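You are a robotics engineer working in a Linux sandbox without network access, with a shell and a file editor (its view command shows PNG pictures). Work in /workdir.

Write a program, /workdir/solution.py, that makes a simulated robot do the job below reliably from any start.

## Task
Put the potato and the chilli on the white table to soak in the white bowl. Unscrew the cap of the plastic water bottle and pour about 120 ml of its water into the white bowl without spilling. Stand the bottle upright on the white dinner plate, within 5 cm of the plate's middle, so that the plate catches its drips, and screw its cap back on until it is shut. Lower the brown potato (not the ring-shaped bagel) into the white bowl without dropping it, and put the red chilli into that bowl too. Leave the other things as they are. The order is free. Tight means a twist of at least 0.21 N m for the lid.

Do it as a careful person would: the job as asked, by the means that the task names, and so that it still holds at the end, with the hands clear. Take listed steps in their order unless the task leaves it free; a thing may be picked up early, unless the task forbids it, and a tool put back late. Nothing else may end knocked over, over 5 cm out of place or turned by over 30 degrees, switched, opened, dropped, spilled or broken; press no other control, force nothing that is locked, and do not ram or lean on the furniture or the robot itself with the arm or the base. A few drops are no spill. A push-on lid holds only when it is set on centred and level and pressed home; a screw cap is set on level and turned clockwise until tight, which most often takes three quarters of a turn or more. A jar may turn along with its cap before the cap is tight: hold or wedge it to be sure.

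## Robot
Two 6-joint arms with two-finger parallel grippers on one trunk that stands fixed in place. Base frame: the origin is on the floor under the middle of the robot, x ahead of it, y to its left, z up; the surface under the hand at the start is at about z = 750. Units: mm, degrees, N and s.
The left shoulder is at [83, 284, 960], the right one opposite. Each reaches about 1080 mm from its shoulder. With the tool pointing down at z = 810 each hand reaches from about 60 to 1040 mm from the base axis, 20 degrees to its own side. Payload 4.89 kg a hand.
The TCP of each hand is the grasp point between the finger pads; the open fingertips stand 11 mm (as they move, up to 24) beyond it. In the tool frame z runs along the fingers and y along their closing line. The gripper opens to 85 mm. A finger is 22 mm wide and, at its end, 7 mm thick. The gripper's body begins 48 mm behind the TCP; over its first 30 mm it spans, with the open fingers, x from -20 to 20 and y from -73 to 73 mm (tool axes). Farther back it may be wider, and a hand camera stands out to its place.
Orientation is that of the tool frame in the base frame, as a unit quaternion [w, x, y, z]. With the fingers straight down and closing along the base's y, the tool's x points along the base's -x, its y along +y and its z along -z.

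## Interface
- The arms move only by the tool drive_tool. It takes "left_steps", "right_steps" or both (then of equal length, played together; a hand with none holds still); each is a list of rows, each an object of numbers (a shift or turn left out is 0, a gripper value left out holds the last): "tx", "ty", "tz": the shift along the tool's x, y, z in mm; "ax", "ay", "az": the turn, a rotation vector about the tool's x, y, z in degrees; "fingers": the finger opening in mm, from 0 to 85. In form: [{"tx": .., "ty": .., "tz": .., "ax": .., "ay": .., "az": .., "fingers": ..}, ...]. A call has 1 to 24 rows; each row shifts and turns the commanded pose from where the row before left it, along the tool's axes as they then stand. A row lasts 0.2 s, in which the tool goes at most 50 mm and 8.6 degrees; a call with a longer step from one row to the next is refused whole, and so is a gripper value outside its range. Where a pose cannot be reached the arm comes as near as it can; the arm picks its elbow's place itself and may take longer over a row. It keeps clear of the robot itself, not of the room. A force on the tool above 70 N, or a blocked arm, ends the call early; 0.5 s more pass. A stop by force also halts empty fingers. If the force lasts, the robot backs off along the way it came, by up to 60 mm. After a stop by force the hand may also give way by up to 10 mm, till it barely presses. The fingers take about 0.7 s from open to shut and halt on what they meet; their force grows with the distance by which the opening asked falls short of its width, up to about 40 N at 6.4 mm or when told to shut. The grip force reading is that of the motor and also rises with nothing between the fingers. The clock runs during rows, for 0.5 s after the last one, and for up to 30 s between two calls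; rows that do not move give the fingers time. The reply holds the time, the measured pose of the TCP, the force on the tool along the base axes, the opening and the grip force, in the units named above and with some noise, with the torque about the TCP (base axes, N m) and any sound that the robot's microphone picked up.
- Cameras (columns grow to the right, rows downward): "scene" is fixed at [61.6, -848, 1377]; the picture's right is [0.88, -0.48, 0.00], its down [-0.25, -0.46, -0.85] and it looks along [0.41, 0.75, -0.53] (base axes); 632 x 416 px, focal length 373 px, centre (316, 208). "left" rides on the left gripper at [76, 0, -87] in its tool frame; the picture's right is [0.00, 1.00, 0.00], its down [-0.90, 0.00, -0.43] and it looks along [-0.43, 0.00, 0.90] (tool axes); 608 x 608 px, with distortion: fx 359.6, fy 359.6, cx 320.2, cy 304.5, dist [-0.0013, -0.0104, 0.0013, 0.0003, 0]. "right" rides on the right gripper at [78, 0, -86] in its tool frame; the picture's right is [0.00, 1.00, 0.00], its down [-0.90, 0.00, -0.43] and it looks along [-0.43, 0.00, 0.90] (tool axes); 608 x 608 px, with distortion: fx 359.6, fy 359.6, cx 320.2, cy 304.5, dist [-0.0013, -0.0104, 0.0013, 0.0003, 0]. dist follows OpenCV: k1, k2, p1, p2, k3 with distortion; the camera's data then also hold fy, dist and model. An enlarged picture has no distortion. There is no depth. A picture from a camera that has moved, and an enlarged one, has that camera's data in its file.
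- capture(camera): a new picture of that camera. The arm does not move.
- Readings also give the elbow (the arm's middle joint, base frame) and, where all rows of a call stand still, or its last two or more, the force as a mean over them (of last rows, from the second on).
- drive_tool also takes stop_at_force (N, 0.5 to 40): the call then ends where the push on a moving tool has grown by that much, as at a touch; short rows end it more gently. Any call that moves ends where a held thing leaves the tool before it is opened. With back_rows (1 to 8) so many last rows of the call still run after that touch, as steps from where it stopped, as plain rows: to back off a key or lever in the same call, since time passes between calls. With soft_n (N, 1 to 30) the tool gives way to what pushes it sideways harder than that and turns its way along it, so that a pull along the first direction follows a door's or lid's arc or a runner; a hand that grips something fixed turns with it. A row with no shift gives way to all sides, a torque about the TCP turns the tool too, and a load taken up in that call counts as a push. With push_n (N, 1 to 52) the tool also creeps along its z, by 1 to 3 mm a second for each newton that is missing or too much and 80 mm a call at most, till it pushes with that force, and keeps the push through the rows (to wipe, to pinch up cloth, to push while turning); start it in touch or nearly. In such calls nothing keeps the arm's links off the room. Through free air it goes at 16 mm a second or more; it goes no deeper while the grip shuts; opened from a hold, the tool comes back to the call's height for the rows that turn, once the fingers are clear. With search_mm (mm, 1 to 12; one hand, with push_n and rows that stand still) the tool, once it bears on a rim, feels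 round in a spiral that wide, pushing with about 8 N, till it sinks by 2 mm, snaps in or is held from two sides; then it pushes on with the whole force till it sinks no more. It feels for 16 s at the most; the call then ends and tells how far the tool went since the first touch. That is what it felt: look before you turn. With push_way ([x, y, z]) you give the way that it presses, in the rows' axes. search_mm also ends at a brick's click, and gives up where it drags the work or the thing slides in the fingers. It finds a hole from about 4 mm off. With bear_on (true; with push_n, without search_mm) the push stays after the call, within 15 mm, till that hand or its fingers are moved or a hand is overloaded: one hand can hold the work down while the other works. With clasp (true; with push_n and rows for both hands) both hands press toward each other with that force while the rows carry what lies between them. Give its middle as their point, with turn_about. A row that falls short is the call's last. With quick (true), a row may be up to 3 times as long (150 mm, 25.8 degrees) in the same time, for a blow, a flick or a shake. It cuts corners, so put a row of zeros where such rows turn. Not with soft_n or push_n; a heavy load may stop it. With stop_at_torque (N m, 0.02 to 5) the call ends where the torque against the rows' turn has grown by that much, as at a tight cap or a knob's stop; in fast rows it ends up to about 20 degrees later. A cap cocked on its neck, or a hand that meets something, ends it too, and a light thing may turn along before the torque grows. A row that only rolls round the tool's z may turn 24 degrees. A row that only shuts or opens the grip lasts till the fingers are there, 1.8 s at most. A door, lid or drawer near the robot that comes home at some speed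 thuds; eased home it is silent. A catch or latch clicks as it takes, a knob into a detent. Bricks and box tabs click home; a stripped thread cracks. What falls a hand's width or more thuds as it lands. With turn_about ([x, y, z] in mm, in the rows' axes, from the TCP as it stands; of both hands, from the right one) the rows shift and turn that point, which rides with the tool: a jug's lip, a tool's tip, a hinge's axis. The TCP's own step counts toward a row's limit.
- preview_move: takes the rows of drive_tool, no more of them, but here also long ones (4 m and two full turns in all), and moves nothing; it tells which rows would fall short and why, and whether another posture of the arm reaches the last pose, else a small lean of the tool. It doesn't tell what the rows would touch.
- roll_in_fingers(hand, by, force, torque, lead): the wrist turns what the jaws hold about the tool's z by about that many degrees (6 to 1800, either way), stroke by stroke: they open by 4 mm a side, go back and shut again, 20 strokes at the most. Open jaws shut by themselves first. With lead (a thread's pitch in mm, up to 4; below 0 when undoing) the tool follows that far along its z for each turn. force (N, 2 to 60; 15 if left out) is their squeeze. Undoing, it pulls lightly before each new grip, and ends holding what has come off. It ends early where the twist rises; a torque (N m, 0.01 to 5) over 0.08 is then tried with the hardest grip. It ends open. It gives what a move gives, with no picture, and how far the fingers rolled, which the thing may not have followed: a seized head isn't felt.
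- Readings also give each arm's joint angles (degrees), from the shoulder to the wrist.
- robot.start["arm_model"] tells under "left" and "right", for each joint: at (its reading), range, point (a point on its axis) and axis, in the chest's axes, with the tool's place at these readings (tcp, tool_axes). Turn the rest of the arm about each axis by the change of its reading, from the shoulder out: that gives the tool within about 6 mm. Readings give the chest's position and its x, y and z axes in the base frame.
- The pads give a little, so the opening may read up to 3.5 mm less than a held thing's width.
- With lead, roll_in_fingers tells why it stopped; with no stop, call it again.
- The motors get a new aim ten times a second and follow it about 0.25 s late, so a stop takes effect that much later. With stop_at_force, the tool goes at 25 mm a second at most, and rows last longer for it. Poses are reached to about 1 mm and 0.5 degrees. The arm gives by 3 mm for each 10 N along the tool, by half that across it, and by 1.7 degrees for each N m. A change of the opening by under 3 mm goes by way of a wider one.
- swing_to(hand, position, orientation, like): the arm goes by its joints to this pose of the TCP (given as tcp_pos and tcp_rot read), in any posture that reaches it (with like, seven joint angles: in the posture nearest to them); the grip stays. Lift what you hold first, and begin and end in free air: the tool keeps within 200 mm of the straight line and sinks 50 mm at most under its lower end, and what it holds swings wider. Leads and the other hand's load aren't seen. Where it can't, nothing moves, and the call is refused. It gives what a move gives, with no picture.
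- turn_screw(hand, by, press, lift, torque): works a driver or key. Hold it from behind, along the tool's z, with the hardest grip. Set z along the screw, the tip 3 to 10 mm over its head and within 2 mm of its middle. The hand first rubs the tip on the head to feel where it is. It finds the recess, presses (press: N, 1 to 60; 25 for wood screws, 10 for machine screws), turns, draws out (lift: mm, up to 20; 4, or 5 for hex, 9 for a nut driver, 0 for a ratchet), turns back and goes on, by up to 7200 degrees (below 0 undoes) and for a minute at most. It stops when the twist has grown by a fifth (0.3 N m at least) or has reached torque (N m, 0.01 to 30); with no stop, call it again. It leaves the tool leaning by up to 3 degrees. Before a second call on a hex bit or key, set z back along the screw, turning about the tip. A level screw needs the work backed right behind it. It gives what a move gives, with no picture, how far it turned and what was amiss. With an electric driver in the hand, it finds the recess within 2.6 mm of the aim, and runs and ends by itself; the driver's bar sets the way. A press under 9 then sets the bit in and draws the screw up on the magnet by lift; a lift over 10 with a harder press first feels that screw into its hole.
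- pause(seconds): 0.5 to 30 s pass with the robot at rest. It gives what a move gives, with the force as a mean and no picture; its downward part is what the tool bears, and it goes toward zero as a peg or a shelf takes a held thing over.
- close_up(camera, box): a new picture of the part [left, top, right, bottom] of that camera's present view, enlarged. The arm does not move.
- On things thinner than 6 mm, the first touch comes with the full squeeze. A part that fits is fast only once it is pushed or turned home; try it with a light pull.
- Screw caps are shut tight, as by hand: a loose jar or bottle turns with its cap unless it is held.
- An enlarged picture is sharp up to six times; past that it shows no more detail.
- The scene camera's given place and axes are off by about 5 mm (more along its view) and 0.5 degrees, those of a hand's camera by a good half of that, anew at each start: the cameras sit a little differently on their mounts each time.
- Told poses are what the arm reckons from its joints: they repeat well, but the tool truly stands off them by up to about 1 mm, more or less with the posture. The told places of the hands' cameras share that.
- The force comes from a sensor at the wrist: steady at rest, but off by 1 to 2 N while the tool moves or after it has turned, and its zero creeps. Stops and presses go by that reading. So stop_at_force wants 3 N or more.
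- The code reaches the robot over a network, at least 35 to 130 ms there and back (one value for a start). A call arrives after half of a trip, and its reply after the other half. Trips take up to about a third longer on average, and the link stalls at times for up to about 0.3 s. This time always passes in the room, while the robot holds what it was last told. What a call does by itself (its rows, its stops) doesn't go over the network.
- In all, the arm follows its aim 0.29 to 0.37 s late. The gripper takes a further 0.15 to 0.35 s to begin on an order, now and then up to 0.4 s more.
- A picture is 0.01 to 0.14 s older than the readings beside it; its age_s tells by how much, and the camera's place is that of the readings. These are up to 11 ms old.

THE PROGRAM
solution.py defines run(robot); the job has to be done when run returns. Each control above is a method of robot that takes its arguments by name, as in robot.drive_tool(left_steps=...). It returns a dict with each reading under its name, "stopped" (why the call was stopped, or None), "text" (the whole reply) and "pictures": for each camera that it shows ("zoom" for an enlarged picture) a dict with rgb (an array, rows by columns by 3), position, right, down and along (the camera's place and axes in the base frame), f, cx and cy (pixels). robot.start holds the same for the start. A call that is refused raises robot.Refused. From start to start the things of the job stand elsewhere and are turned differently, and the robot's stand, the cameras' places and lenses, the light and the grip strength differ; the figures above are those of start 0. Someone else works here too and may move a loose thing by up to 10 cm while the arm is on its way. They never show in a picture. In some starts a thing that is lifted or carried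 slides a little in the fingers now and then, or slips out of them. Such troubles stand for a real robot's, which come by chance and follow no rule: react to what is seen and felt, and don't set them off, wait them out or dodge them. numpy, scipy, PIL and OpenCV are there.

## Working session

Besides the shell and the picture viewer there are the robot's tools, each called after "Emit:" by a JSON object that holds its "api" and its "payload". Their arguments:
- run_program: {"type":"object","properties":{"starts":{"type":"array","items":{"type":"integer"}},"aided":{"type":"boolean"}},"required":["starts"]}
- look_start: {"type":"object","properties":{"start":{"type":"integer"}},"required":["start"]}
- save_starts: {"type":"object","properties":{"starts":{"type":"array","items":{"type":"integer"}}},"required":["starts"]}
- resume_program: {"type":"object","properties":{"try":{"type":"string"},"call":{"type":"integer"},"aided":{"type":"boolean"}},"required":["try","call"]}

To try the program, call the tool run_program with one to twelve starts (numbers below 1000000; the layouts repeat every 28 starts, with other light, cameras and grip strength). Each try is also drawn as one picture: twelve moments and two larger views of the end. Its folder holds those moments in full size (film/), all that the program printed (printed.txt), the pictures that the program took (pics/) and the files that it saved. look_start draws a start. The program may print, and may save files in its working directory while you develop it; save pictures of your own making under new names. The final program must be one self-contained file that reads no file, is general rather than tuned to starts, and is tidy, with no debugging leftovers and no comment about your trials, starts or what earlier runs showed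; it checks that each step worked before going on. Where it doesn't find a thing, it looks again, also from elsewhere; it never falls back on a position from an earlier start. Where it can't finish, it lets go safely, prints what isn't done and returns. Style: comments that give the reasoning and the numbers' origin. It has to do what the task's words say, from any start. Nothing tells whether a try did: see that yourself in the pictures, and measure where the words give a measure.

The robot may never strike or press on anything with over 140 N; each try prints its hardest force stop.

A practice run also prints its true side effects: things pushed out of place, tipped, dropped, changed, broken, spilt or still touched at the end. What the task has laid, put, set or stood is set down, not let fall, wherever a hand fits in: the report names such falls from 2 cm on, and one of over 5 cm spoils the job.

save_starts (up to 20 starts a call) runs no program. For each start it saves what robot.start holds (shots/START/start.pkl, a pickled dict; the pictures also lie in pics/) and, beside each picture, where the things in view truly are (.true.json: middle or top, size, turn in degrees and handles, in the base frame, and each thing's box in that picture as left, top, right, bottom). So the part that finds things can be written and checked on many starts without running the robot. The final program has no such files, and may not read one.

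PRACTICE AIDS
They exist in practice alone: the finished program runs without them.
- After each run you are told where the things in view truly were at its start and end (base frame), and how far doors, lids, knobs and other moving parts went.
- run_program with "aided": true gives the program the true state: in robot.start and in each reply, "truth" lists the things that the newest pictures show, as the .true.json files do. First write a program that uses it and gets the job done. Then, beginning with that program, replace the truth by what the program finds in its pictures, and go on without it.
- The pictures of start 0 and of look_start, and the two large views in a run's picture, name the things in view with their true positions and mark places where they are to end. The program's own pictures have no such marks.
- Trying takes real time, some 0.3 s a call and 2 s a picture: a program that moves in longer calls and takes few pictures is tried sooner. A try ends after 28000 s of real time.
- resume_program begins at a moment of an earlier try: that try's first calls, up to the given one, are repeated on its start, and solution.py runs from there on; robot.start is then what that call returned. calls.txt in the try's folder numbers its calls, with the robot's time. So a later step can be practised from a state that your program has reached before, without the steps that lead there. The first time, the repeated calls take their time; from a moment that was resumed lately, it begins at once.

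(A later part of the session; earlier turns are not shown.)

```bash
cd /workdir; sed -n 1,700p solution.py
```

```text
"""Put a potato and a chilli to soak: pour water from a bottle into a bowl, then add them.

One hand (the holder) takes the bottle from the side and keeps it until it stands, shut again,
on the plate. The other hand (the capper) unscrews the cap from above, keeps it during the pour
and screws it back on. The water is measured by its level in the bottle. Then the potato is
lowered into the bowl a little to one side, and the chilli into the water beside it.

Everything is found with the hand cameras, and is looked at again just before it is used.
Units are mm, degrees, N and ml; places are in the base frame unless the tool frame is named.
"""
import itertools
from collections import namedtuple
from functools import cached_property, lru_cache, partial

import cv2
import numpy as np
from scipy import ndimage
from scipy.signal import fftconvolve
from scipy.spatial import cKDTree
from scipy.spatial.transform import Rotation

# ---------------------------------------------------------------------------------------------
# The job and its things. Sizes are those of the things themselves; heights count from the foot.
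# ---------------------------------------------------------------------------------------------
TABLE = 750.0
POUR_ML = 120.0

BOTTLE_PROFILE = ((0, 27), (10, 32), (130, 32), (148, 28), (168, 22), (186, 15), (213, 14))
WATER_PROFILE = ((3, 26), (11, 31.2), (130, 31.2), (148, 27.5), (168, 21.5), (190, 13), (195, 11),
                 (213, 11))                # (height, radius) of the bottle's outside and inside
CAPACITY_SHARE = 0.96                      # calibration: ml held per ml that the profile encloses
MOUTH_HEIGHT, MOUTH_RADIUS = 213.0, 12.0
CAP_TOP, CAP_TALL, CAP_RADIUS = 216.0, 13.0, 16.0
RING_HEIGHT, RING_RADIUS = 201.3, 15.7     # the blue seal ring, which stays on the neck
GRIP_WIDTH = 63.0                          # the bottle's width, less what the pads give
GRIP_HEIGHT = 115.0                        # the 22 mm fingers lie just under the bottle's shoulder

BOWL_RADIUS, BOWL_HEIGHT = 74.5, 67.0
BOWL_INSIDE = ((0, 9), (28, 10), (45, 17), (57, 29), (66, 48), (71, 68))      # (radius, height)
BOWL_OUTSIDE = ((75, 67), (70, 47), (60, 27), (48, 14), (34, 0))
WATER_LINE = 35.0                          # about where things lie or float in the filled bowl
PLATE_RADIUS, PLATE_HEIGHT = 134.0, 23.0
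PLATE_TOP = ((0, 8), (72, 8), (90, 19), (135, 25))                            # (radius, height)
RIMS = {"bowl": (BOWL_RADIUS, BOWL_HEIGHT), "plate": (PLATE_RADIUS, PLATE_HEIGHT)}

SIZES = {"potato": (85.0, 61.0, 48.0), "chilli": (92.0, 18.0, 18.0)}          # without the stalk

UP = np.array([0.0, 0.0, 1.0])


class Trouble(Exception):
    """A step did not work and cannot be put right where it is."""


class Slipped(Trouble):
    """A held thing has left the fingers."""


class NotAllowed(Trouble):
    """The robot has refused a call, and nothing has moved."""


def turn(axis, degrees):
    """The matrix of a turn about the x, y or z axis."""
    c, s = np.cos(np.radians(degrees)), np.sin(np.radians(degrees))
    if axis == "x":
        return np.array([[1, 0, 0], [0, c, -s], [0, s, c]])
    if axis == "y":
        return np.array([[c, 0, s], [0, 1, 0], [-s, 0, c]])
    return np.array([[c, -s, 0], [s, c, 0], [0, 0, 1]])


def heading(degrees):
    """The level unit vector of that bearing."""
    return turn("z", degrees)[:, 0]


def bearing(vector):
    return np.degrees(np.arctan2(vector[1], vector[0]))


def above(place, height):
    """The point at that height over the table."""
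    return np.array([place[0], place[1], TABLE + height])


def apart(a, b):
    """The level distance between two places."""
    return float(np.hypot(a[0] - b[0], a[1] - b[1]))


def angle_between(axes_a, axes_b):
    return float(np.degrees(np.arccos(np.clip((np.trace(axes_a.T @ axes_b) - 1) / 2, -1, 1))))


def circle(count):
    """That many level unit vectors, evenly spread."""
    angles = np.arange(count) * 2 * np.pi / count
    return np.stack([np.cos(angles), np.sin(angles), 0 * angles], axis=1)


# ---------------------------------------------------------------------------------------------
# The robot's build. Lengths and ranges are those of robot.start["arm_model"], with every joint
# turned back to zero; the left arm is the mirror image of the right one.
# ---------------------------------------------------------------------------------------------
SIDES = ("left", "right")
MIRROR = {"left": np.diag([1.0, -1.0, 1.0]), "right": np.eye(3)}
SHOULDER = np.array([60.0, -420.0, 960.0])
UPPER_ARM, FOREARM, SIDE_STEP, WRIST_LINK, HAND_LENGTH = 425.0, 392.0, 134.0, 100.0, 242.0
TOOL_AT_ZERO = np.array([[-1.0, 0, 0], [0, 0, 1], [0, 1, 0]])
JOINT_RANGES = np.array([[-170, 170], [-95, 112], [2, 164], [-66, 273], [-170, 170], [-175, 175]])
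OPEN = 85.0

Pose = namedtuple("Pose", "point axes")    # the TCP, and the tool's axes as columns


def other(side):
    return "right" if side == "left" else "left"


def shoulder(side):
    return MIRROR[side] @ SHOULDER


def pointing_down(yaw=0.0, lean=0.0):
    """Fingers down and leaning toward the bearing yaw, with the camera behind them."""
    return turn("z", yaw) @ turn("y", 180 - lean)


def pointing_level(yaw):
    """Fingers level along the bearing yaw, with the camera on top."""
    return pointing_down(yaw, 90) @ turn("z", 180)


def shifted(pose, shift):
    return Pose(pose.point + shift, pose.axes)


def backed_off(pose, distance):
    return shifted(pose, -distance * pose.axes[:, 2])


def solve_joints(side, pose, wrist):
    """The six joint angles for a pose, elbow up, or None. wrist is the fifth angle's sign."""
    mirror = MIRROR[side]
    axes = mirror @ pose.axes @ mirror
    centre = mirror @ pose.point - HAND_LENGTH * axes[:, 2] - SHOULDER
    out = np.hypot(centre[0], centre[1])
    if out <= SIDE_STEP:
        return None
    pan = bearing(centre) - np.degrees(np.arcsin(SIDE_STEP / out))
    centre, axes = turn("z", -pan) @ centre, turn("z", -pan) @ axes
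    yaw = wrist * np.degrees(np.arccos(np.clip(axes[1, 2], -1, 1)))
    slope = np.degrees(np.arctan2(-wrist * axes[0, 2], -wrist * axes[2, 2]))
    rest = turn("x", yaw) @ turn("y", -slope) @ axes @ TOOL_AT_ZERO.T
    x, _, z = centre - WRIST_LINK * turn("y", slope)[:, 0]
    cosine = (x * x + z * z - UPPER_ARM ** 2 - FOREARM ** 2) / (2 * UPPER_ARM * FOREARM)
    if abs(cosine) > 1:
        return None
    bend = np.arccos(cosine)
    lift = np.degrees(np.arctan2(x, z)
                      - np.arctan2(FOREARM * np.sin(bend), UPPER_ARM + FOREARM * cosine))
    pitch = (lift + np.degrees(bend) - slope - JOINT_RANGES[3, 0]) % 360 + JOINT_RANGES[3, 0]
    joints = np.array([pan, lift, np.degrees(bend), pitch, yaw, bearing((rest[0, 0], rest[0, 2]))])
    return joints if joint_room(joints) > 0 else None


def joint_room(joints):
    """How far the joint nearest to an end of its range is from it."""
    return min(np.min(joints - JOINT_RANGES[:, 0]), np.min(JOINT_RANGES[:, 1] - joints))


def arm_chain(side, joints):
    """The tool's pose, and the arm's links as (start, end, radius), from the base outward."""
    pan, lift, bend, pitch, yaw, roll = joints
    plane = turn("z", pan)
    across = plane[:, 1]
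    elbow = SHOULDER + UPPER_ARM * plane @ turn("y", lift)[:, 2]
    wrist = elbow + FOREARM * plane @ turn("y", lift + bend)[:, 2]
    frame = plane @ turn("y", lift + bend - pitch)
    centre = wrist + SIDE_STEP * across + WRIST_LINK * frame[:, 0]
    axes = frame @ turn("x", -yaw) @ turn("y", roll) @ TOOL_AT_ZERO
    beside = SIDE_STEP * across
    links = [(SHOULDER - 130 * UP, SHOULDER, 70), (SHOULDER, SHOULDER + beside, 70),
             (SHOULDER + beside, elbow + beside, 58), (elbow + beside, elbow, 66),
             (elbow, wrist, 44), (wrist - 15 * across, wrist + beside, 44),
             (wrist + beside - 20 * frame[:, 0], centre, 43)]
    mirror = MIRROR[side]
    return (Pose(mirror @ (centre + HAND_LENGTH * axes[:, 2]), mirror @ axes @ mirror),
            [(mirror @ start, mirror @ end, radius) for start, end, radius in links])


def fingertip_reach(opening):
    """How far the fingertips stand beyond the TCP: they swing on links 57.5 mm long."""
    return np.sqrt(57.5 ** 2 - (opening / 2 - 5.7) ** 2) - 33.0


@lru_cache(maxsize=None)
def hand_balls(opening):
    """Balls (x, y, z, radius) in the tool frame that cover the hand at that opening."""
    half, tip = opening / 2, fingertip_reach(opening)
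    pivot = (half + 7.5, tip - 44.5)
    heel = (half + 25.5, tip - 51)
    swing = np.arcsin(37 / 57.5) - np.arcsin((half - 5.7) / 57.5)
    knuckle = (30.6 + 31.7 * np.cos(swing - 0.12), -83.5 + 31.7 * np.sin(swing - 0.12))
    # The bars of a finger's linkage: two ends (y, z), half the thickness, half the width.
    bars = [((half + 4, tip - 4), (half + 4, tip - 34), 4, 11),
            ((half + 9, tip - 17), (half + 11, tip - 42), 6, 11),
            (pivot, heel, 8, 14), (heel, knuckle, 7, 14), (knuckle, (30.6, -83.5), 8, 14),
            (pivot, (13.2, -77.5), 8, 19)]
    balls = [(x, sign * y, z, radius)
             for start, end, radius, width in bars
             for y, z in np.linspace(start, end, int(apart(start, end) / (1.4 * radius)) + 2)
             for sign in (-1, 1) for x in (radius - width, width - radius)]
    balls += [(0, sign * (half + 4), tip - 4, 4) for sign in (-1, 1)]
    balls += [(0, 0, z, 41) for z in range(-105, -280, -28)]         # body and last joint
    balls += [(83, 0, -100, 24), (55, 0, -110, 12), (-40, 0, -104, 23)]   # camera, stalk, socket
    return np.array(balls)


def placed(balls, pose):
    """Balls of the tool frame in the base frame."""
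    return np.column_stack([pose.point + balls[:, :3] @ pose.axes.T, balls[:, 3]])


def link_balls(links):
    return np.array([(*point, radius) for start, end, radius in links for point in
                     np.linspace(start, end, int(np.linalg.norm(end - start) / 40) + 2)])


def gap(balls_a, balls_b):
    """The least distance between two sets of balls."""
    between = np.linalg.norm(balls_a[:, None, :3] - balls_b[None, :, :3], axis=2)
    return float(np.min(between - balls_a[:, 3:] - balls_b[:, 3]))


# ---------------------------------------------------------------------------------------------
# Seeing
# ---------------------------------------------------------------------------------------------
Sighting = namedtuple("Sighting", "place score footprint", defaults=(None,))


class Grid:
    """Level cells over a part of the table."""

    def __init__(self, low, high, cell):
        self.cell = cell
        self.places = np.stack(np.meshgrid(np.arange(low[0], high[0], cell),
                                           np.arange(low[1], high[1], cell), indexing="ij"), -1)

    @classmethod
    def around(cls, place, reach, cell):
        return cls(np.subtract(place[:2], reach), np.add(place[:2], reach), cell)

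    @classmethod
    def workspace(cls, cell):
        """All that lies ahead of the robot within reach of a hand or its wrist."""
        return cls((96.0, -912.0), (1232.0, 912.0), cell)

    def at(self, height):
        return np.dstack([self.places, np.full(self.places.shape[:2], TABLE + height)])


class Photo:
    """A picture of a hand's camera, with that hand's pose and opening when it was taken."""

    def __init__(self, picture, pose, opening, mount_error=(0.0, 0.0, 0.0), in_the_way=()):
        self.rgb = np.asarray(picture["rgb"])
        self.pose, self.opening, self.in_the_way = pose, opening, in_the_way
        self.axes = np.array([picture["right"], picture["down"], picture["along"]], float)
        self.origin = picture["position"] + np.asarray(mount_error) @ self.axes
        self.focal = picture["f"]
        self.centre = np.array([picture["cx"], picture["cy"]])
        self.distortion = np.asarray(picture.get("dist", np.zeros(5)), float)

    def bend(self, flat):
        """The lens's distortion (OpenCV's model) of points on the plane at unit depth."""
        k1, k2, p1, p2, k3 = self.distortion
        x, y = np.clip(flat[..., 0], -1.2, 1.2), np.clip(flat[..., 1], -1.2, 1.2)
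        r2 = x * x + y * y
        radial = r2 * (k1 + r2 * (k2 + r2 * k3))
        return np.stack([x * radial + 2 * p1 * x * y + p2 * (r2 + 2 * x * x),
                         y * radial + 2 * p2 * x * y + p1 * (r2 + 2 * y * y)], -1)

    def pixels(self, points):
        local = (points - self.origin) @ self.axes.T
        flat = local[..., :2] / np.maximum(local[..., 2:], 1e-3)
        return np.clip(self.centre + self.focal * (flat + self.bend(flat)), -1e4, 1e4)

    def rays(self, pixels):
        flat = (pixels - self.centre) / self.focal
        return (flat - self.bend(flat)) @ self.axes[:2] + self.axes[2]

    def on_level(self, pixels, height):
        rays = self.rays(pixels)
        return self.origin + rays * (TABLE + height - self.origin[2]) / rays[..., 2:]

    def sample(self, points, *layers):
        """The values of per-pixel layers where a sheet of points appears; 0 outside."""
        where = self.pixels(points).astype(np.float32)
        return [cv2.remap(layer.astype(np.float32), where, None, cv2.INTER_LINEAR)
                for layer in layers]

    def covered_by(self, balls):
        """The pixels that these balls cover."""
        mask = np.zeros(self.rgb.shape[:2], np.uint8)
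        for ball in balls:
            way = ball[:3] - self.origin
            if way @ self.axes[2] > ball[3] + 10:
                across = np.linalg.svd(way[None])[2][1:]
                outline = self.pixels(ball[:3] + ball[3] * circle(16)[:, :2] @ across)
                cv2.fillConvexPoly(mask, np.round(outline).astype(np.int32), 1)
        return mask > 0

    @cached_property
    def clear(self):
        """The pixels that the robot and what it holds do not hide."""
        hand = placed(hand_balls(round(self.opening)), self.pose) + (0, 0, 0, 3)
        mask = ~self.covered_by([*hand, *self.in_the_way])
        mask[int(self.centre[1] + 0.55 * self.focal):] = False       # the palm, 29 degrees down
        mask[:2] = mask[:, :2] = mask[:, -2:] = False
        return mask

    @cached_property
    def colour(self):
        """RGB without the camera's colour cast, the white table being about 1."""
        smooth = cv2.GaussianBlur(self.rgb.astype(np.float32), (0, 0), 0.8)
        some = smooth[self.clear][::11]
        top, mean = some.max(1), some.mean(1)
        white = max(np.percentile(mean, 80), 1.0)
        # Table, crockery, walls and floor are all neutral; burnt-out pixels have lost the cast.
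        neutral = (top < 248) & (mean > 0.55 * white) & (np.ptp(some, axis=1) < 0.25 * top)
        cast = np.median(some[neutral] / mean[neutral, None], 0) if neutral.sum() > 50 else 1.0
        return (np.minimum(smooth / cast, 255 / np.max(cast)) / white).astype(np.float32)

    @cached_property
    def hsv(self):
        return cv2.split(cv2.cvtColor(self.colour, cv2.COLOR_RGB2HSV))

    def tinted(self, hue, spread, saturation, value=0.15):
< truncated lines 341-413 >
... size, power):
        ring = np.exp(-0.5 * ((abs(inward) - size) / 1.5) ** 2)
        kernel = ring / ring.sum() * np.exp(-1j * power * np.angle(inward))
        return fftconvolve(values, kernel, "same").real

    # As complex numbers, the squares of edges keep their line and lose their sign.
    score = (round_circle(edges ** 2, radius, 2) + 2 * round_circle(edges, radius + 0.5, 1)) / 3
    if deep:
        score = 0.75 * score - 0.5 * round_circle(edges, radius - 4, 1)
    return score / np.maximum(round_circle(clear, radius, 0), enough)


def find_rim(photos, grid, name, expected):
    """The middle of the bowl or plate, or None. Where it is expected, less rim will do."""
    enough = 0.75 if expected is None else np.interp(
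        np.linalg.norm(grid.places - expected, axis=2), (15, 40), (0.4, 0.75))
    score = np.max([rim_scores(photo, grid, *RIMS[name], name == "bowl", enough)
                    for photo in photos], axis=0)
    best = np.unravel_index(score.argmax(), score.shape)
    if score[best] < 0.35:                 # shadows and other things stay below
        return None
    near = np.linalg.norm(grid.places - grid.places[best], axis=2) < 6
    weight = np.maximum(score[near] - 0.7 * score[best], 0)
    return Sighting(weight @ grid.places[near] / weight.sum(), float(score[best]))


def blobs(photo, grid, name, height, core):
    """The wholly visible patches of a thing's colour, as they would lie at that height.

    Patches that touch are parted where they are narrower than twice core. Each is given as its
    cells' places, its greatest thickness and the share of it that is holes.
    """
    mask, clear = photo.sample(grid.at(height), photo.masks[name], photo.clear)
    hidden = grown(clear < 0.5, 1)
    mask = (mask > 0.5) & (clear >= 0.5)
    filled = ndimage.binary_fill_holes(
        cv2.morphologyEx(mask.astype(np.uint8), cv2.MORPH_CLOSE, disc(2 / grid.cell)))
    depth = depth_inside(filled) * grid.cell
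    labels, count = ndimage.label(depth > core, np.ones((3, 3)))
    if not count:
        return
    distance, nearest = ndimage.distance_transform_edt(labels == 0, return_indices=True)
    labels = labels[tuple(nearest)] * (filled & (distance * grid.cell < 1.3 * core + 2))
    for label in range(1, count + 1):
        cells = labels == label
        if (cells & hidden).sum() * grid.cell < 8:
            yield grid.places[cells], 2 * depth[cells].max(), 1 - mask[cells].mean()


def long_axis(footprint):
    """The level unit vector along which a patch is longest."""
    return np.linalg.eigh(np.cov(footprint.T))[1][:, 1]


def from_above(footprint, photo, radius):
    """A round thing's footprint without the stretch that a slanting view adds to it."""
    middle = footprint.mean(0)
    # The slant adds this vector's square to the footprint's covariance.
    added = radius / 2 * (middle - photo.origin[:2]) / (photo.origin[2] - TABLE - radius)
    weights = np.linalg.solve(np.cov(footprint.T), added)
    shrink = 1 / (1 + np.sqrt(max(1 - added @ weights, 0)))
    return footprint - shrink * np.outer((footprint - middle) @ weights, added)


def likeness(*misfits):
    """1 for a perfect match; each misfit is given in units of its tolerance."""
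    return float(np.exp(-0.5 * np.sum(np.square(misfits))))


def sightings(photo, grid, name):
    """All that looks like the bottle's blue top, the lying cap, the potato or the chilli.

    Size and shape tell them from things of the same colour: the bagel is over 100 mm wide and
    has a hole, the apple is thick, the carrot long, the roll of tape a thin ring.
    """
    height, core = {"bottle": (CAP_TOP - 6, 10), "cap": (CAP_TALL - 4, 10),
                    "potato": (24, 21), "chilli": (9, 1)}[name]
    found = []
    for footprint, thickness, holes in blobs(photo, grid, name, height, core):
        if len(footprint) < 20:
            continue
        if name == "potato":
            footprint = from_above(footprint, photo, height)
        x, y = long_axis(footprint)
        length, width = np.ptp(footprint @ [[x, -y], [y, x]], axis=0)
        if name in ("bottle", "cap"):
            score = likeness((thickness - 33) / 5, (length - 38) / 10)
        elif name == "potato":
            score = likeness((width - 58) / 6, (length - 85) / 7, holes / 0.03)
        else:
            score = likeness((thickness - 18) / 5, (length - 86) / 15)
        if score > 0.1:
            found.append(Sighting(footprint.mean(0), score, footprint))
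    return found


def find_by_colour(photos, grid, name):
    """The sighting that most pictures agree on, from the one that looks down on it best."""
    found = [(photo, sighting) for photo in photos for sighting in sightings(photo, grid, name)]
    if not found:
        return None

    def support(sighting):
        return sum(s.score for _, s in found if apart(s.place, sighting.place) < 25)

    best = max((sighting for _, sighting in found), key=support)
    _, chosen = min(((p, s) for p, s in found if apart(s.place, best.place) < 25),
                    key=lambda ps: apart(ps[0].origin, ps[1].place) - 500 * ps[1].score)
    return chosen._replace(score=support(best))


def find_open_bottle(photos, grid):
    """The bottle without its cap, or None: from above, its seal ring is a faint blue circle."""
    span = np.arange(-int(30 / grid.cell), int(30 / grid.cell) + 1) * grid.cell
    out = np.hypot(span[:, None], span)
    ring, beside = abs(out - 14.5) < 2, (out < 7) | (abs(out - 24) < 3)
    best = Sighting(None, 0.42)                                      # the label's print stays below
    for photo in photos:
        red, green, blue = cv2.split(photo.colour)
        tint = np.clip(10 * (blue - np.maximum(red, green)) / (blue + 0.1), 0, 1) * photo.clear
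        score = fftconvolve(photo.sample(grid.at(RING_HEIGHT), tint)[0],
                            ring / ring.sum() - 2 * beside / beside.sum(), "same")
        if score.max() > best.score:
            best = Sighting(grid.places.reshape(-1, 2)[score.argmax()], score.max())
    return None if best.place is None else best


def find_in_bowl(photos, bowl, name):
    """What shows of the potato or the chilli within the bowl's rim, or None."""
    grid = Grid.around(bowl, BOWL_RADIUS, 1.0)
    points = grid.at(WATER_LINE)
    best = np.zeros((0, 2))
    for photo in photos:
        at_rim = photo.on_level(photo.pixels(points), BOWL_HEIGHT)[..., :2]
        inside = np.linalg.norm(np.array([grid.places, at_rim]) - bowl, axis=3).max(0) < 68
        coloured, = photo.sample(points, photo.masks[name] & photo.clear)
        footprint = grid.places[inside & (coloured > 0.5)]
        best = max(best, footprint, key=len)
    # A part of its outline's area will do, since the other thing may hide much of it.
    share = len(best) / (0.75 * SIZES[name][0] * SIZES[name][1])
    return Sighting(best.mean(0), share, best) if share > 0.15 else None


def find_cap_top(photo, near, height):
    """The middle of the cap, whose top is at that height, seen from close above, or None.

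    The outline's far half is that of the cap's top alone; its side and the ring show below it.
    """
    grid = Grid.around(near, 130, 0.5)
    for footprint, thickness, holes in blobs(photo, grid, "cap", height - 1, 10):
        if abs(thickness - 2 * CAP_RADIUS) < 5 and holes < 0.5:      # the bare ring is mostly hole
            away = bearing(footprint.mean(0) - photo.origin[:2])
            ways = np.array([heading(away + angle)[:2] for angle in range(-90, 91, 10)])
            reach = (footprint @ ways.T).max(0)
            radius = (reach[0] + reach[-1]) / 2
            if abs(radius - CAP_RADIUS) < 2.5:
                return np.linalg.lstsq(ways, reach - radius, rcond=None)[0]
    return None


def blue_bands(photo):
    """The pixels of each whole blue patch; patches that barely touch are also given singly."""
    blue = photo.masks["cap"].astype(np.uint8)
    for radius in (2, 5, 8):
        _, labels, stats, _ = cv2.connectedComponentsWithStats(
            cv2.morphologyEx(blue, cv2.MORPH_OPEN, disc(radius)), connectivity=4)
        whole = (stats[:, cv2.CC_STAT_TOP] > 0) & (stats[:, cv2.CC_STAT_WIDTH] > 30)
        for label in np.flatnonzero(whole):
            yield np.argwhere(labels == label)[:, ::-1]


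def find_ring(photo):
    """The middle of the bottle's seal ring in the tool frame, seen from the side, or None.

    A blue band's edges give its bearing and its distance. The ring is the band that then comes
    out 4 mm tall and near its height; the cap is 13 mm tall, and the label is far lower.
    """
    camera = (photo.origin - photo.pose.point) @ photo.pose.axes
    best, best_score = None, 0.03
    for pixels in blue_bands(photo):
        rays = photo.rays(pixels) @ photo.pose.axes
        angles = np.arctan2(rays[:, 1], rays[:, 2])
        middle = (angles.min() + angles.max()) / 2
        distance = RING_RADIUS / np.sin(np.ptp(angles) / 2)
        to_front = distance * np.cos(angles - middle) - np.sqrt(
            np.maximum(RING_RADIUS ** 2 - (distance * np.sin(angles - middle)) ** 2, 0))
        heights = camera[0] + to_front * rays[:, 0] / np.hypot(rays[:, 1], rays[:, 2])
        low, height, high = np.percentile(heights, (25, 50, 75))
        # The band may be the ring, the cap, or both as one.
        for tall, over, trust in ((4.3, 0, 1), (13, 9.8, 0.3), (19, 7.5, 0.3)):
            score = trust * likeness(np.log(2 * (high - low) / tall) / 0.2,
                                     (height - over - RING_HEIGHT + GRIP_HEIGHT) / 15)
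            if score > best_score:
                best_score = score
                best = np.array([height - over, camera[1] + distance * np.sin(middle),
                                 camera[2] + distance * np.cos(middle)])
    return best


def find_cap_gap(photo, ring):
    """How many mm of bare neck show between the seal ring and the cap or the picture's edge."""
    front = np.stack(np.meshgrid(np.arange(0, 9, 0.1), np.arange(-5, 6), -RING_RADIUS), -1)[:, :, 0]
    bare, = photo.sample(photo.pose.point + (ring + front) @ photo.pose.axes.T, ~photo.masks["cap"])
    return float(9 * bare.mean())


def find_water_level(photo, bottle):
    """The height of the water in the upright bottle, whose foot and axes are given, or None.

    From above the surface is a teal disc. The label may hide its near side, so the far edge is
    sought: the level at which a circle has most teal just within it and least just beyond it.
    """
    red, green, blue = cv2.split(cv2.GaussianBlur(photo.colour, (0, 0), 1.0))
    teal = np.clip(np.minimum(2 * green - red - blue, blue - red) / (green + 0.05), 0, 0.08) / 0.08
    levels = np.arange(40.0, 175.0, 0.25)
    radii = np.interp(levels, *np.transpose(WATER_PROFILE))
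    away = bearing(bottle.point - photo.origin)
    ways = np.array([heading(away + angle) for angle in range(-50, 51, 2)])
    middles = bottle.point + levels[:, None] * bottle.axes[:, 2]
    edge = middles[:, None] + radii[:, None, None] * ways
    within = np.mean([photo.sample(edge - d * UP, teal)[0] for d in (0.5, 1.5, 2.5, 4)], (0, 2))
    beyond = np.mean([photo.sample(edge + d * UP, teal)[0] for d in (0.5, 1.5, 2.5, 4)], (0, 2))
    step = within - beyond
    return float(levels[step.argmax()]) if step.max() > 0.25 else None


def find_table(photos, grid):
    """Which cells lie on the table: the hull of the largest white patch."""
    white = np.any([photo.sample(grid.at(0), photo.colour.min(2) * photo.clear)[0] > 0.75
                    for photo in photos], axis=0)
    labels, count = ndimage.label(ndimage.binary_opening(white, iterations=2))
    if not count:
        return np.ones(white.shape, bool)
    largest = np.argwhere(labels == 1 + np.bincount(labels.ravel())[1:].argmax())
    hull = cv2.convexHull(largest[:, ::-1].astype(np.int32))
    return grown(cv2.fillConvexPoly(np.zeros(white.shape, np.uint8), hull, 1), 1)


def find_clutter(photos, places, known):
    """Points on the things over these places, other than the known ones (balls).

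    A point may be solid if every picture shows something coloured or dark there. Seen from
    above that leaves too much, so a thing is also taken to be no taller than it is wide, and a
    small one (fruit, dishes, tools: under 250 mm long) to be 85 mm tall at most.
    """
    heights = np.concatenate([np.arange(4, 90, 8), np.arange(100, 260, 15)])
    points = np.array([np.column_stack([places, np.full(len(places), TABLE + height)])
                       for height in heights])
    solid, carved = np.zeros((2, *points.shape[:2]), bool)
    for photo in photos:
        _, saturation, value = photo.hsv
        clear = photo.clear & ~photo.covered_by(known)
        thing = (saturation > 0.18) & (value > 0.6) | (saturation > 0.33) | (value < 0.3)
        thing = cv2.morphologyEx((thing & clear).astype(np.uint8), cv2.MORPH_CLOSE, disc(2)) > 0
        mm_per_pixel = (photo.origin[2] - TABLE) / photo.focal
        holes, _ = ndimage.label(~thing)
        thing |= clear & (np.bincount(holes.ravel()) * mm_per_pixel ** 2 < 2000)[holes]   # glints
        inside = depth_inside(thing)
        tallest = np.zeros(inside.shape, np.float32)
        for width in (4, 8, 14, 20, 28, 36, 46, 58, 72):
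            radius = width / 2 / mm_per_pixel
            if inside.max() >= radius:
                tallest[depth_inside(inside < radius) <= radius + 1] = 1.2 * width
        _, labels, stats, _ = cv2.connectedComponentsWithStats((tallest > 50).astype(np.uint8))
        large = stats[:, 2:4].max(1) * mm_per_pixel > 250
        tallest[large[labels] & (labels > 0)] = heights[-1]
        tallest, thing, clear = photo.sample(points, tallest, grown(thing, 1), clear)
        solid |= (clear > 0.5) & (heights[:, None] <= tallest)
        carved |= (clear > 0.5) & (thing < 0.5)
    solid &= ~carved
    solid[heights > 85] &= solid[heights < 40].any(0)        # what is tall stands on something
    return points[solid]


# ---------------------------------------------------------------------------------------------
# What is known of the table, and how much room it leaves
# ---------------------------------------------------------------------------------------------
def revolved(profile, spacing):
    """Points on the surface that a (radius, height) profile sweeps round the upright."""
    rings = [point for start, end in zip(profile, profile[1:])
             for point in np.linspace(start, end, int(apart(start, end) / spacing) + 2)]
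    return np.concatenate([radius * circle(int(2 * np.pi * radius / spacing) + 1) + height * UP
                           for radius, height in rings])


TABLE_CELL = 8.0                           # the spacing of the map of the table and its clutter
SHAPES = {"bowl": revolved(BOWL_INSIDE + BOWL_OUTSIDE, 4), "plate": revolved(PLATE_TOP, 10),
          "bottle": revolved([(radius, height) for height, radius in BOTTLE_PROFILE]
```

```bash
cd /workdir; ls runs | tail -20; cat runs/016_start5615/calls.txt | sed -n 60,100p; cat runs/016_start5615/printed.txt
```

```text
014_start17
014_start18
014_start6
014_start8
015_start10
015_start16
015_start4
015_start7
016_start5600
016_start5601
016_start5603
016_start5606
016_start5609
016_start5612
016_start5614
016_start5615
016_start5617
016_start5618
016_start5620
016_start5621
60 122.1 s capture
61 123.8 s drive_tool
62 123.9 s capture
63 124.1 s capture
64 125.9 s drive_tool
65 129.6 s drive_tool
66 133.2 s pause
67 137.7 s drive_tool
68 137.8 s capture
69 140.5 s drive_tool
70 140.5 s capture
71 142.8 s drive_tool
72 145.6 s drive_tool
73 147.1 s drive_tool
74 148.3 s drive_tool
75 148.3 s capture
76 150.6 s drive_tool
77 150.7 s capture
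78 156.4 s drive_tool
79 158.4 s drive_tool
80 160.6 s drive_tool
81 165.2 s drive_tool
82 170.3 s drive_tool
83 185.7 s roll_in_fingers
84 187.5 s drive_tool
85 187.5 s capture
86 192.2 s drive_tool
87 196.3 s drive_tool
88 200.2 s drive_tool
89 200.3 s capture
90 202.2 s drive_tool
91 202.2 s capture
92 202.4 s capture
93 203.8 s drive_tool
94 206.4 s drive_tool
95 208.1 s drive_tool
96 209.2 s drive_tool
97 209.3 s capture
98 210.5 s drive_tool
99 212.9 s drive_tool
100 213.0 s capture
About 120 ml of water are in the bowl.
```

```bash
cd /workdir; grep -n "roll_in_fingers\|def screw\|def unscrew\|def tighten" solution.py; ls dev dev/src; cat dev/devlog.py | head -60
```

```text
976:        reply = self.link.call("roll_in_fingers", hand=self.side, **arguments)
1841:    def unscrew(self):
1926:    def screw_on(self):
dev:
build.sh
common.py
devlog.py
e1.py
e10.py
e11.py
e12.py
e13.py
e14.py
e15.py
e16.py
e17.py
e18.py
e19.py
e2.py
e20.py
e21.py
e22.py
e3.py
e4.py
e5.py
e6.py
e7.py
e8.py
e9.py
ed.py
inj.py
inj_body.py
l2.sh
lg.sh
lib0.py
m0.txt
m1.txt
mkinj.py
mock.py
p1.py
p2.py
p3.py
p4.py
p5.py
p6.py
rimset.py
sh.py
sheet.py
sol.py
src
src_009
src_011
src_012
src_015
src_016
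st.py
t1.py
t2.py
t3.py
t4.py
t5.py
t6.py
tr.py
vegonly.py

dev/src:
1_head.py
2_robot.py
3_vision.py
4_table.py
5_arm.py
6_plan.py
7_work.py
8_water.py
9_veg.py


# ======== development logging (not part of the final program)
import time as _time, pickle as _pickle, traceback as _tb, functools as _ft
np.set_printoptions(precision=1, suppress=True, linewidth=200)
_L = dict(n=0, depth=0, t0=_time.time(), photos={}, truth={}, lines=[])
def _log(*a):
    with open('log.txt', 'a') as f: print(' ' * _L['depth'] + ' '.join(map(str, a)), file=f)
def _short(x):
    if isinstance(x, Sighting): return f'{x.place} {x.score:.2f}'
    if isinstance(x, Choice): return f'Choice({x.cost:.0f} {_short(x.postures[-1].pose)} {x.detail})'
    if isinstance(x, Posture): return _short(x.pose)
    if isinstance(x, Pose): return f'{x.point} z{np.round(x.axes[:,2]*100).astype(int)} y{bearing(x.axes[:,1]):.0f}'
    if isinstance(x, Arm): return x.side
    if isinstance(x, (float, np.floating)): return f'{x:.1f}'
    if isinstance(x, np.ndarray): return str(x) if x.size < 7 else '.'
    if isinstance(x, tuple) and len(x) < 4: return '(' + ', '.join(map(_short, x)) + ')'
    if x is None or isinstance(x, (bool, int, str, np.bool_)): return str(x)
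    return '.'
_call = Link.call
def _logged(self, control, **k):
    r = _call(self, control, **k); _L['n'] += 1; R = self.readings
    h = k.get('hand') or k.get('camera') or ('left' if 'left_steps' in k else 'right' if 'right_steps' in k else _L.get('h', 'left')); _L['h'] = h
    rows = k.get(h + '_steps') or []
    opt = {a: b for a, b in k.items() if not a.endswith('steps') and a not in ('hand', 'camera', 'position', 'orientation', 'like')}
    s = f"#{_L['n']} {control[:5]} {h[0]}{len(rows) or ''} t{R['clock']:.0f} w{_time.time()-_L['t0']:.0f}"
    if control != 'capture' and h != 'scene':
        s += f" p{np.array(R[h+'_tcp_pos'])} F{np.array(R[h+'_ft_force'])} g{R[h+'_grip_width']}/{R[h+'_finger_force']} {opt or ''}"
        if r.get('stopped'): s += ' STOP ' + r['stopped'][:150]
        if control == 'roll_in_fingers' or 'search_mm' in k: s += ' ' + str([l for l in r['text'].split('\n') if not l.startswith(('left', 'right', 'chest', 'clock', 'stopped'))])
        else: s += ''.join(' TXT ' + l for l in r['text'].split('\n') if l and not l.startswith(('left_', 'right_', 'left joints', 'right joints', 'chest', 'clock', 'stopped')))
    for t in r.get('truth') or []:
        if control == 'capture' and t['name'] in ('still water bottle', 'cereal bowl', 'dinner plate', 'potato', 'chilli', 'lid'):
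            v = np.array([*t['centre'], t.get('tilt', 0)]); old = _L['truth'].get(t['name'])
            if old is None or abs(old - v).max() > 1.5: _L['truth'][t['name']] = v; s += f" [{t['name'].split()[-1]} {' '.join(f'{q:.0f}' for q in v)} y{t['yaw']:.0f}]"
    _log(s); return r
Link.call = _logged
def _wrap(f, name, enter):
    @_ft.wraps(f)
    def g(*a, **k):
        if enter: _log('>', name, *[s for s in map(_short, a) if s != '.']); _L['depth'] += 1
        try: r = f(*a, **k)
        except Exception as e: _log('!!', name, repr(e)); raise
        finally: _L['depth'] -= enter
        if not enter or _short(r) not in ('None', '.'): _log('=', name, *([x for x in a if isinstance(x, str)] if not enter else []), _short(r))
        return r
    return g
for _n in ('mount_error', 'find_cap_top', 'find_cap_gap', 'find_in_bowl', 'find_ring', 'find_water_level', 'find_held_cap', 'share_seen'):
    if _n in globals(): globals()[_n] = _wrap(globals()[_n], _n, False)
Workplace_locate = Workplace.locate
def _locate(self, name, *a, **k):
    r = Workplace_locate(self, name, *a, **k); _log('= locate', name, self.table.places[name] if r else None); return r
Workplace.locate = _locate
for _c in [c for c in list(globals().values()) if isinstance(c, type) and (c is Workplace or c.__name__.endswith(('Job', 'Hand')))]:
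    for _n, _f in list(vars(_c).items()):
        if type(_f).__name__ == 'function' and _n not in ('__init__', 'partner', 'body', 'route', 'travel', 'photo', 'locate', 'place_of', 'load_at', 'undone', 'go_to_any', 'see_held_bottle', 'survey_round'):
            setattr(_c, _n, _wrap(_f, _n, True))
_photo = Workplace.photo
def _ph(self, arm, *a, **k):
    p = _photo(self, arm, *a, **k); _L['work'] = self
```

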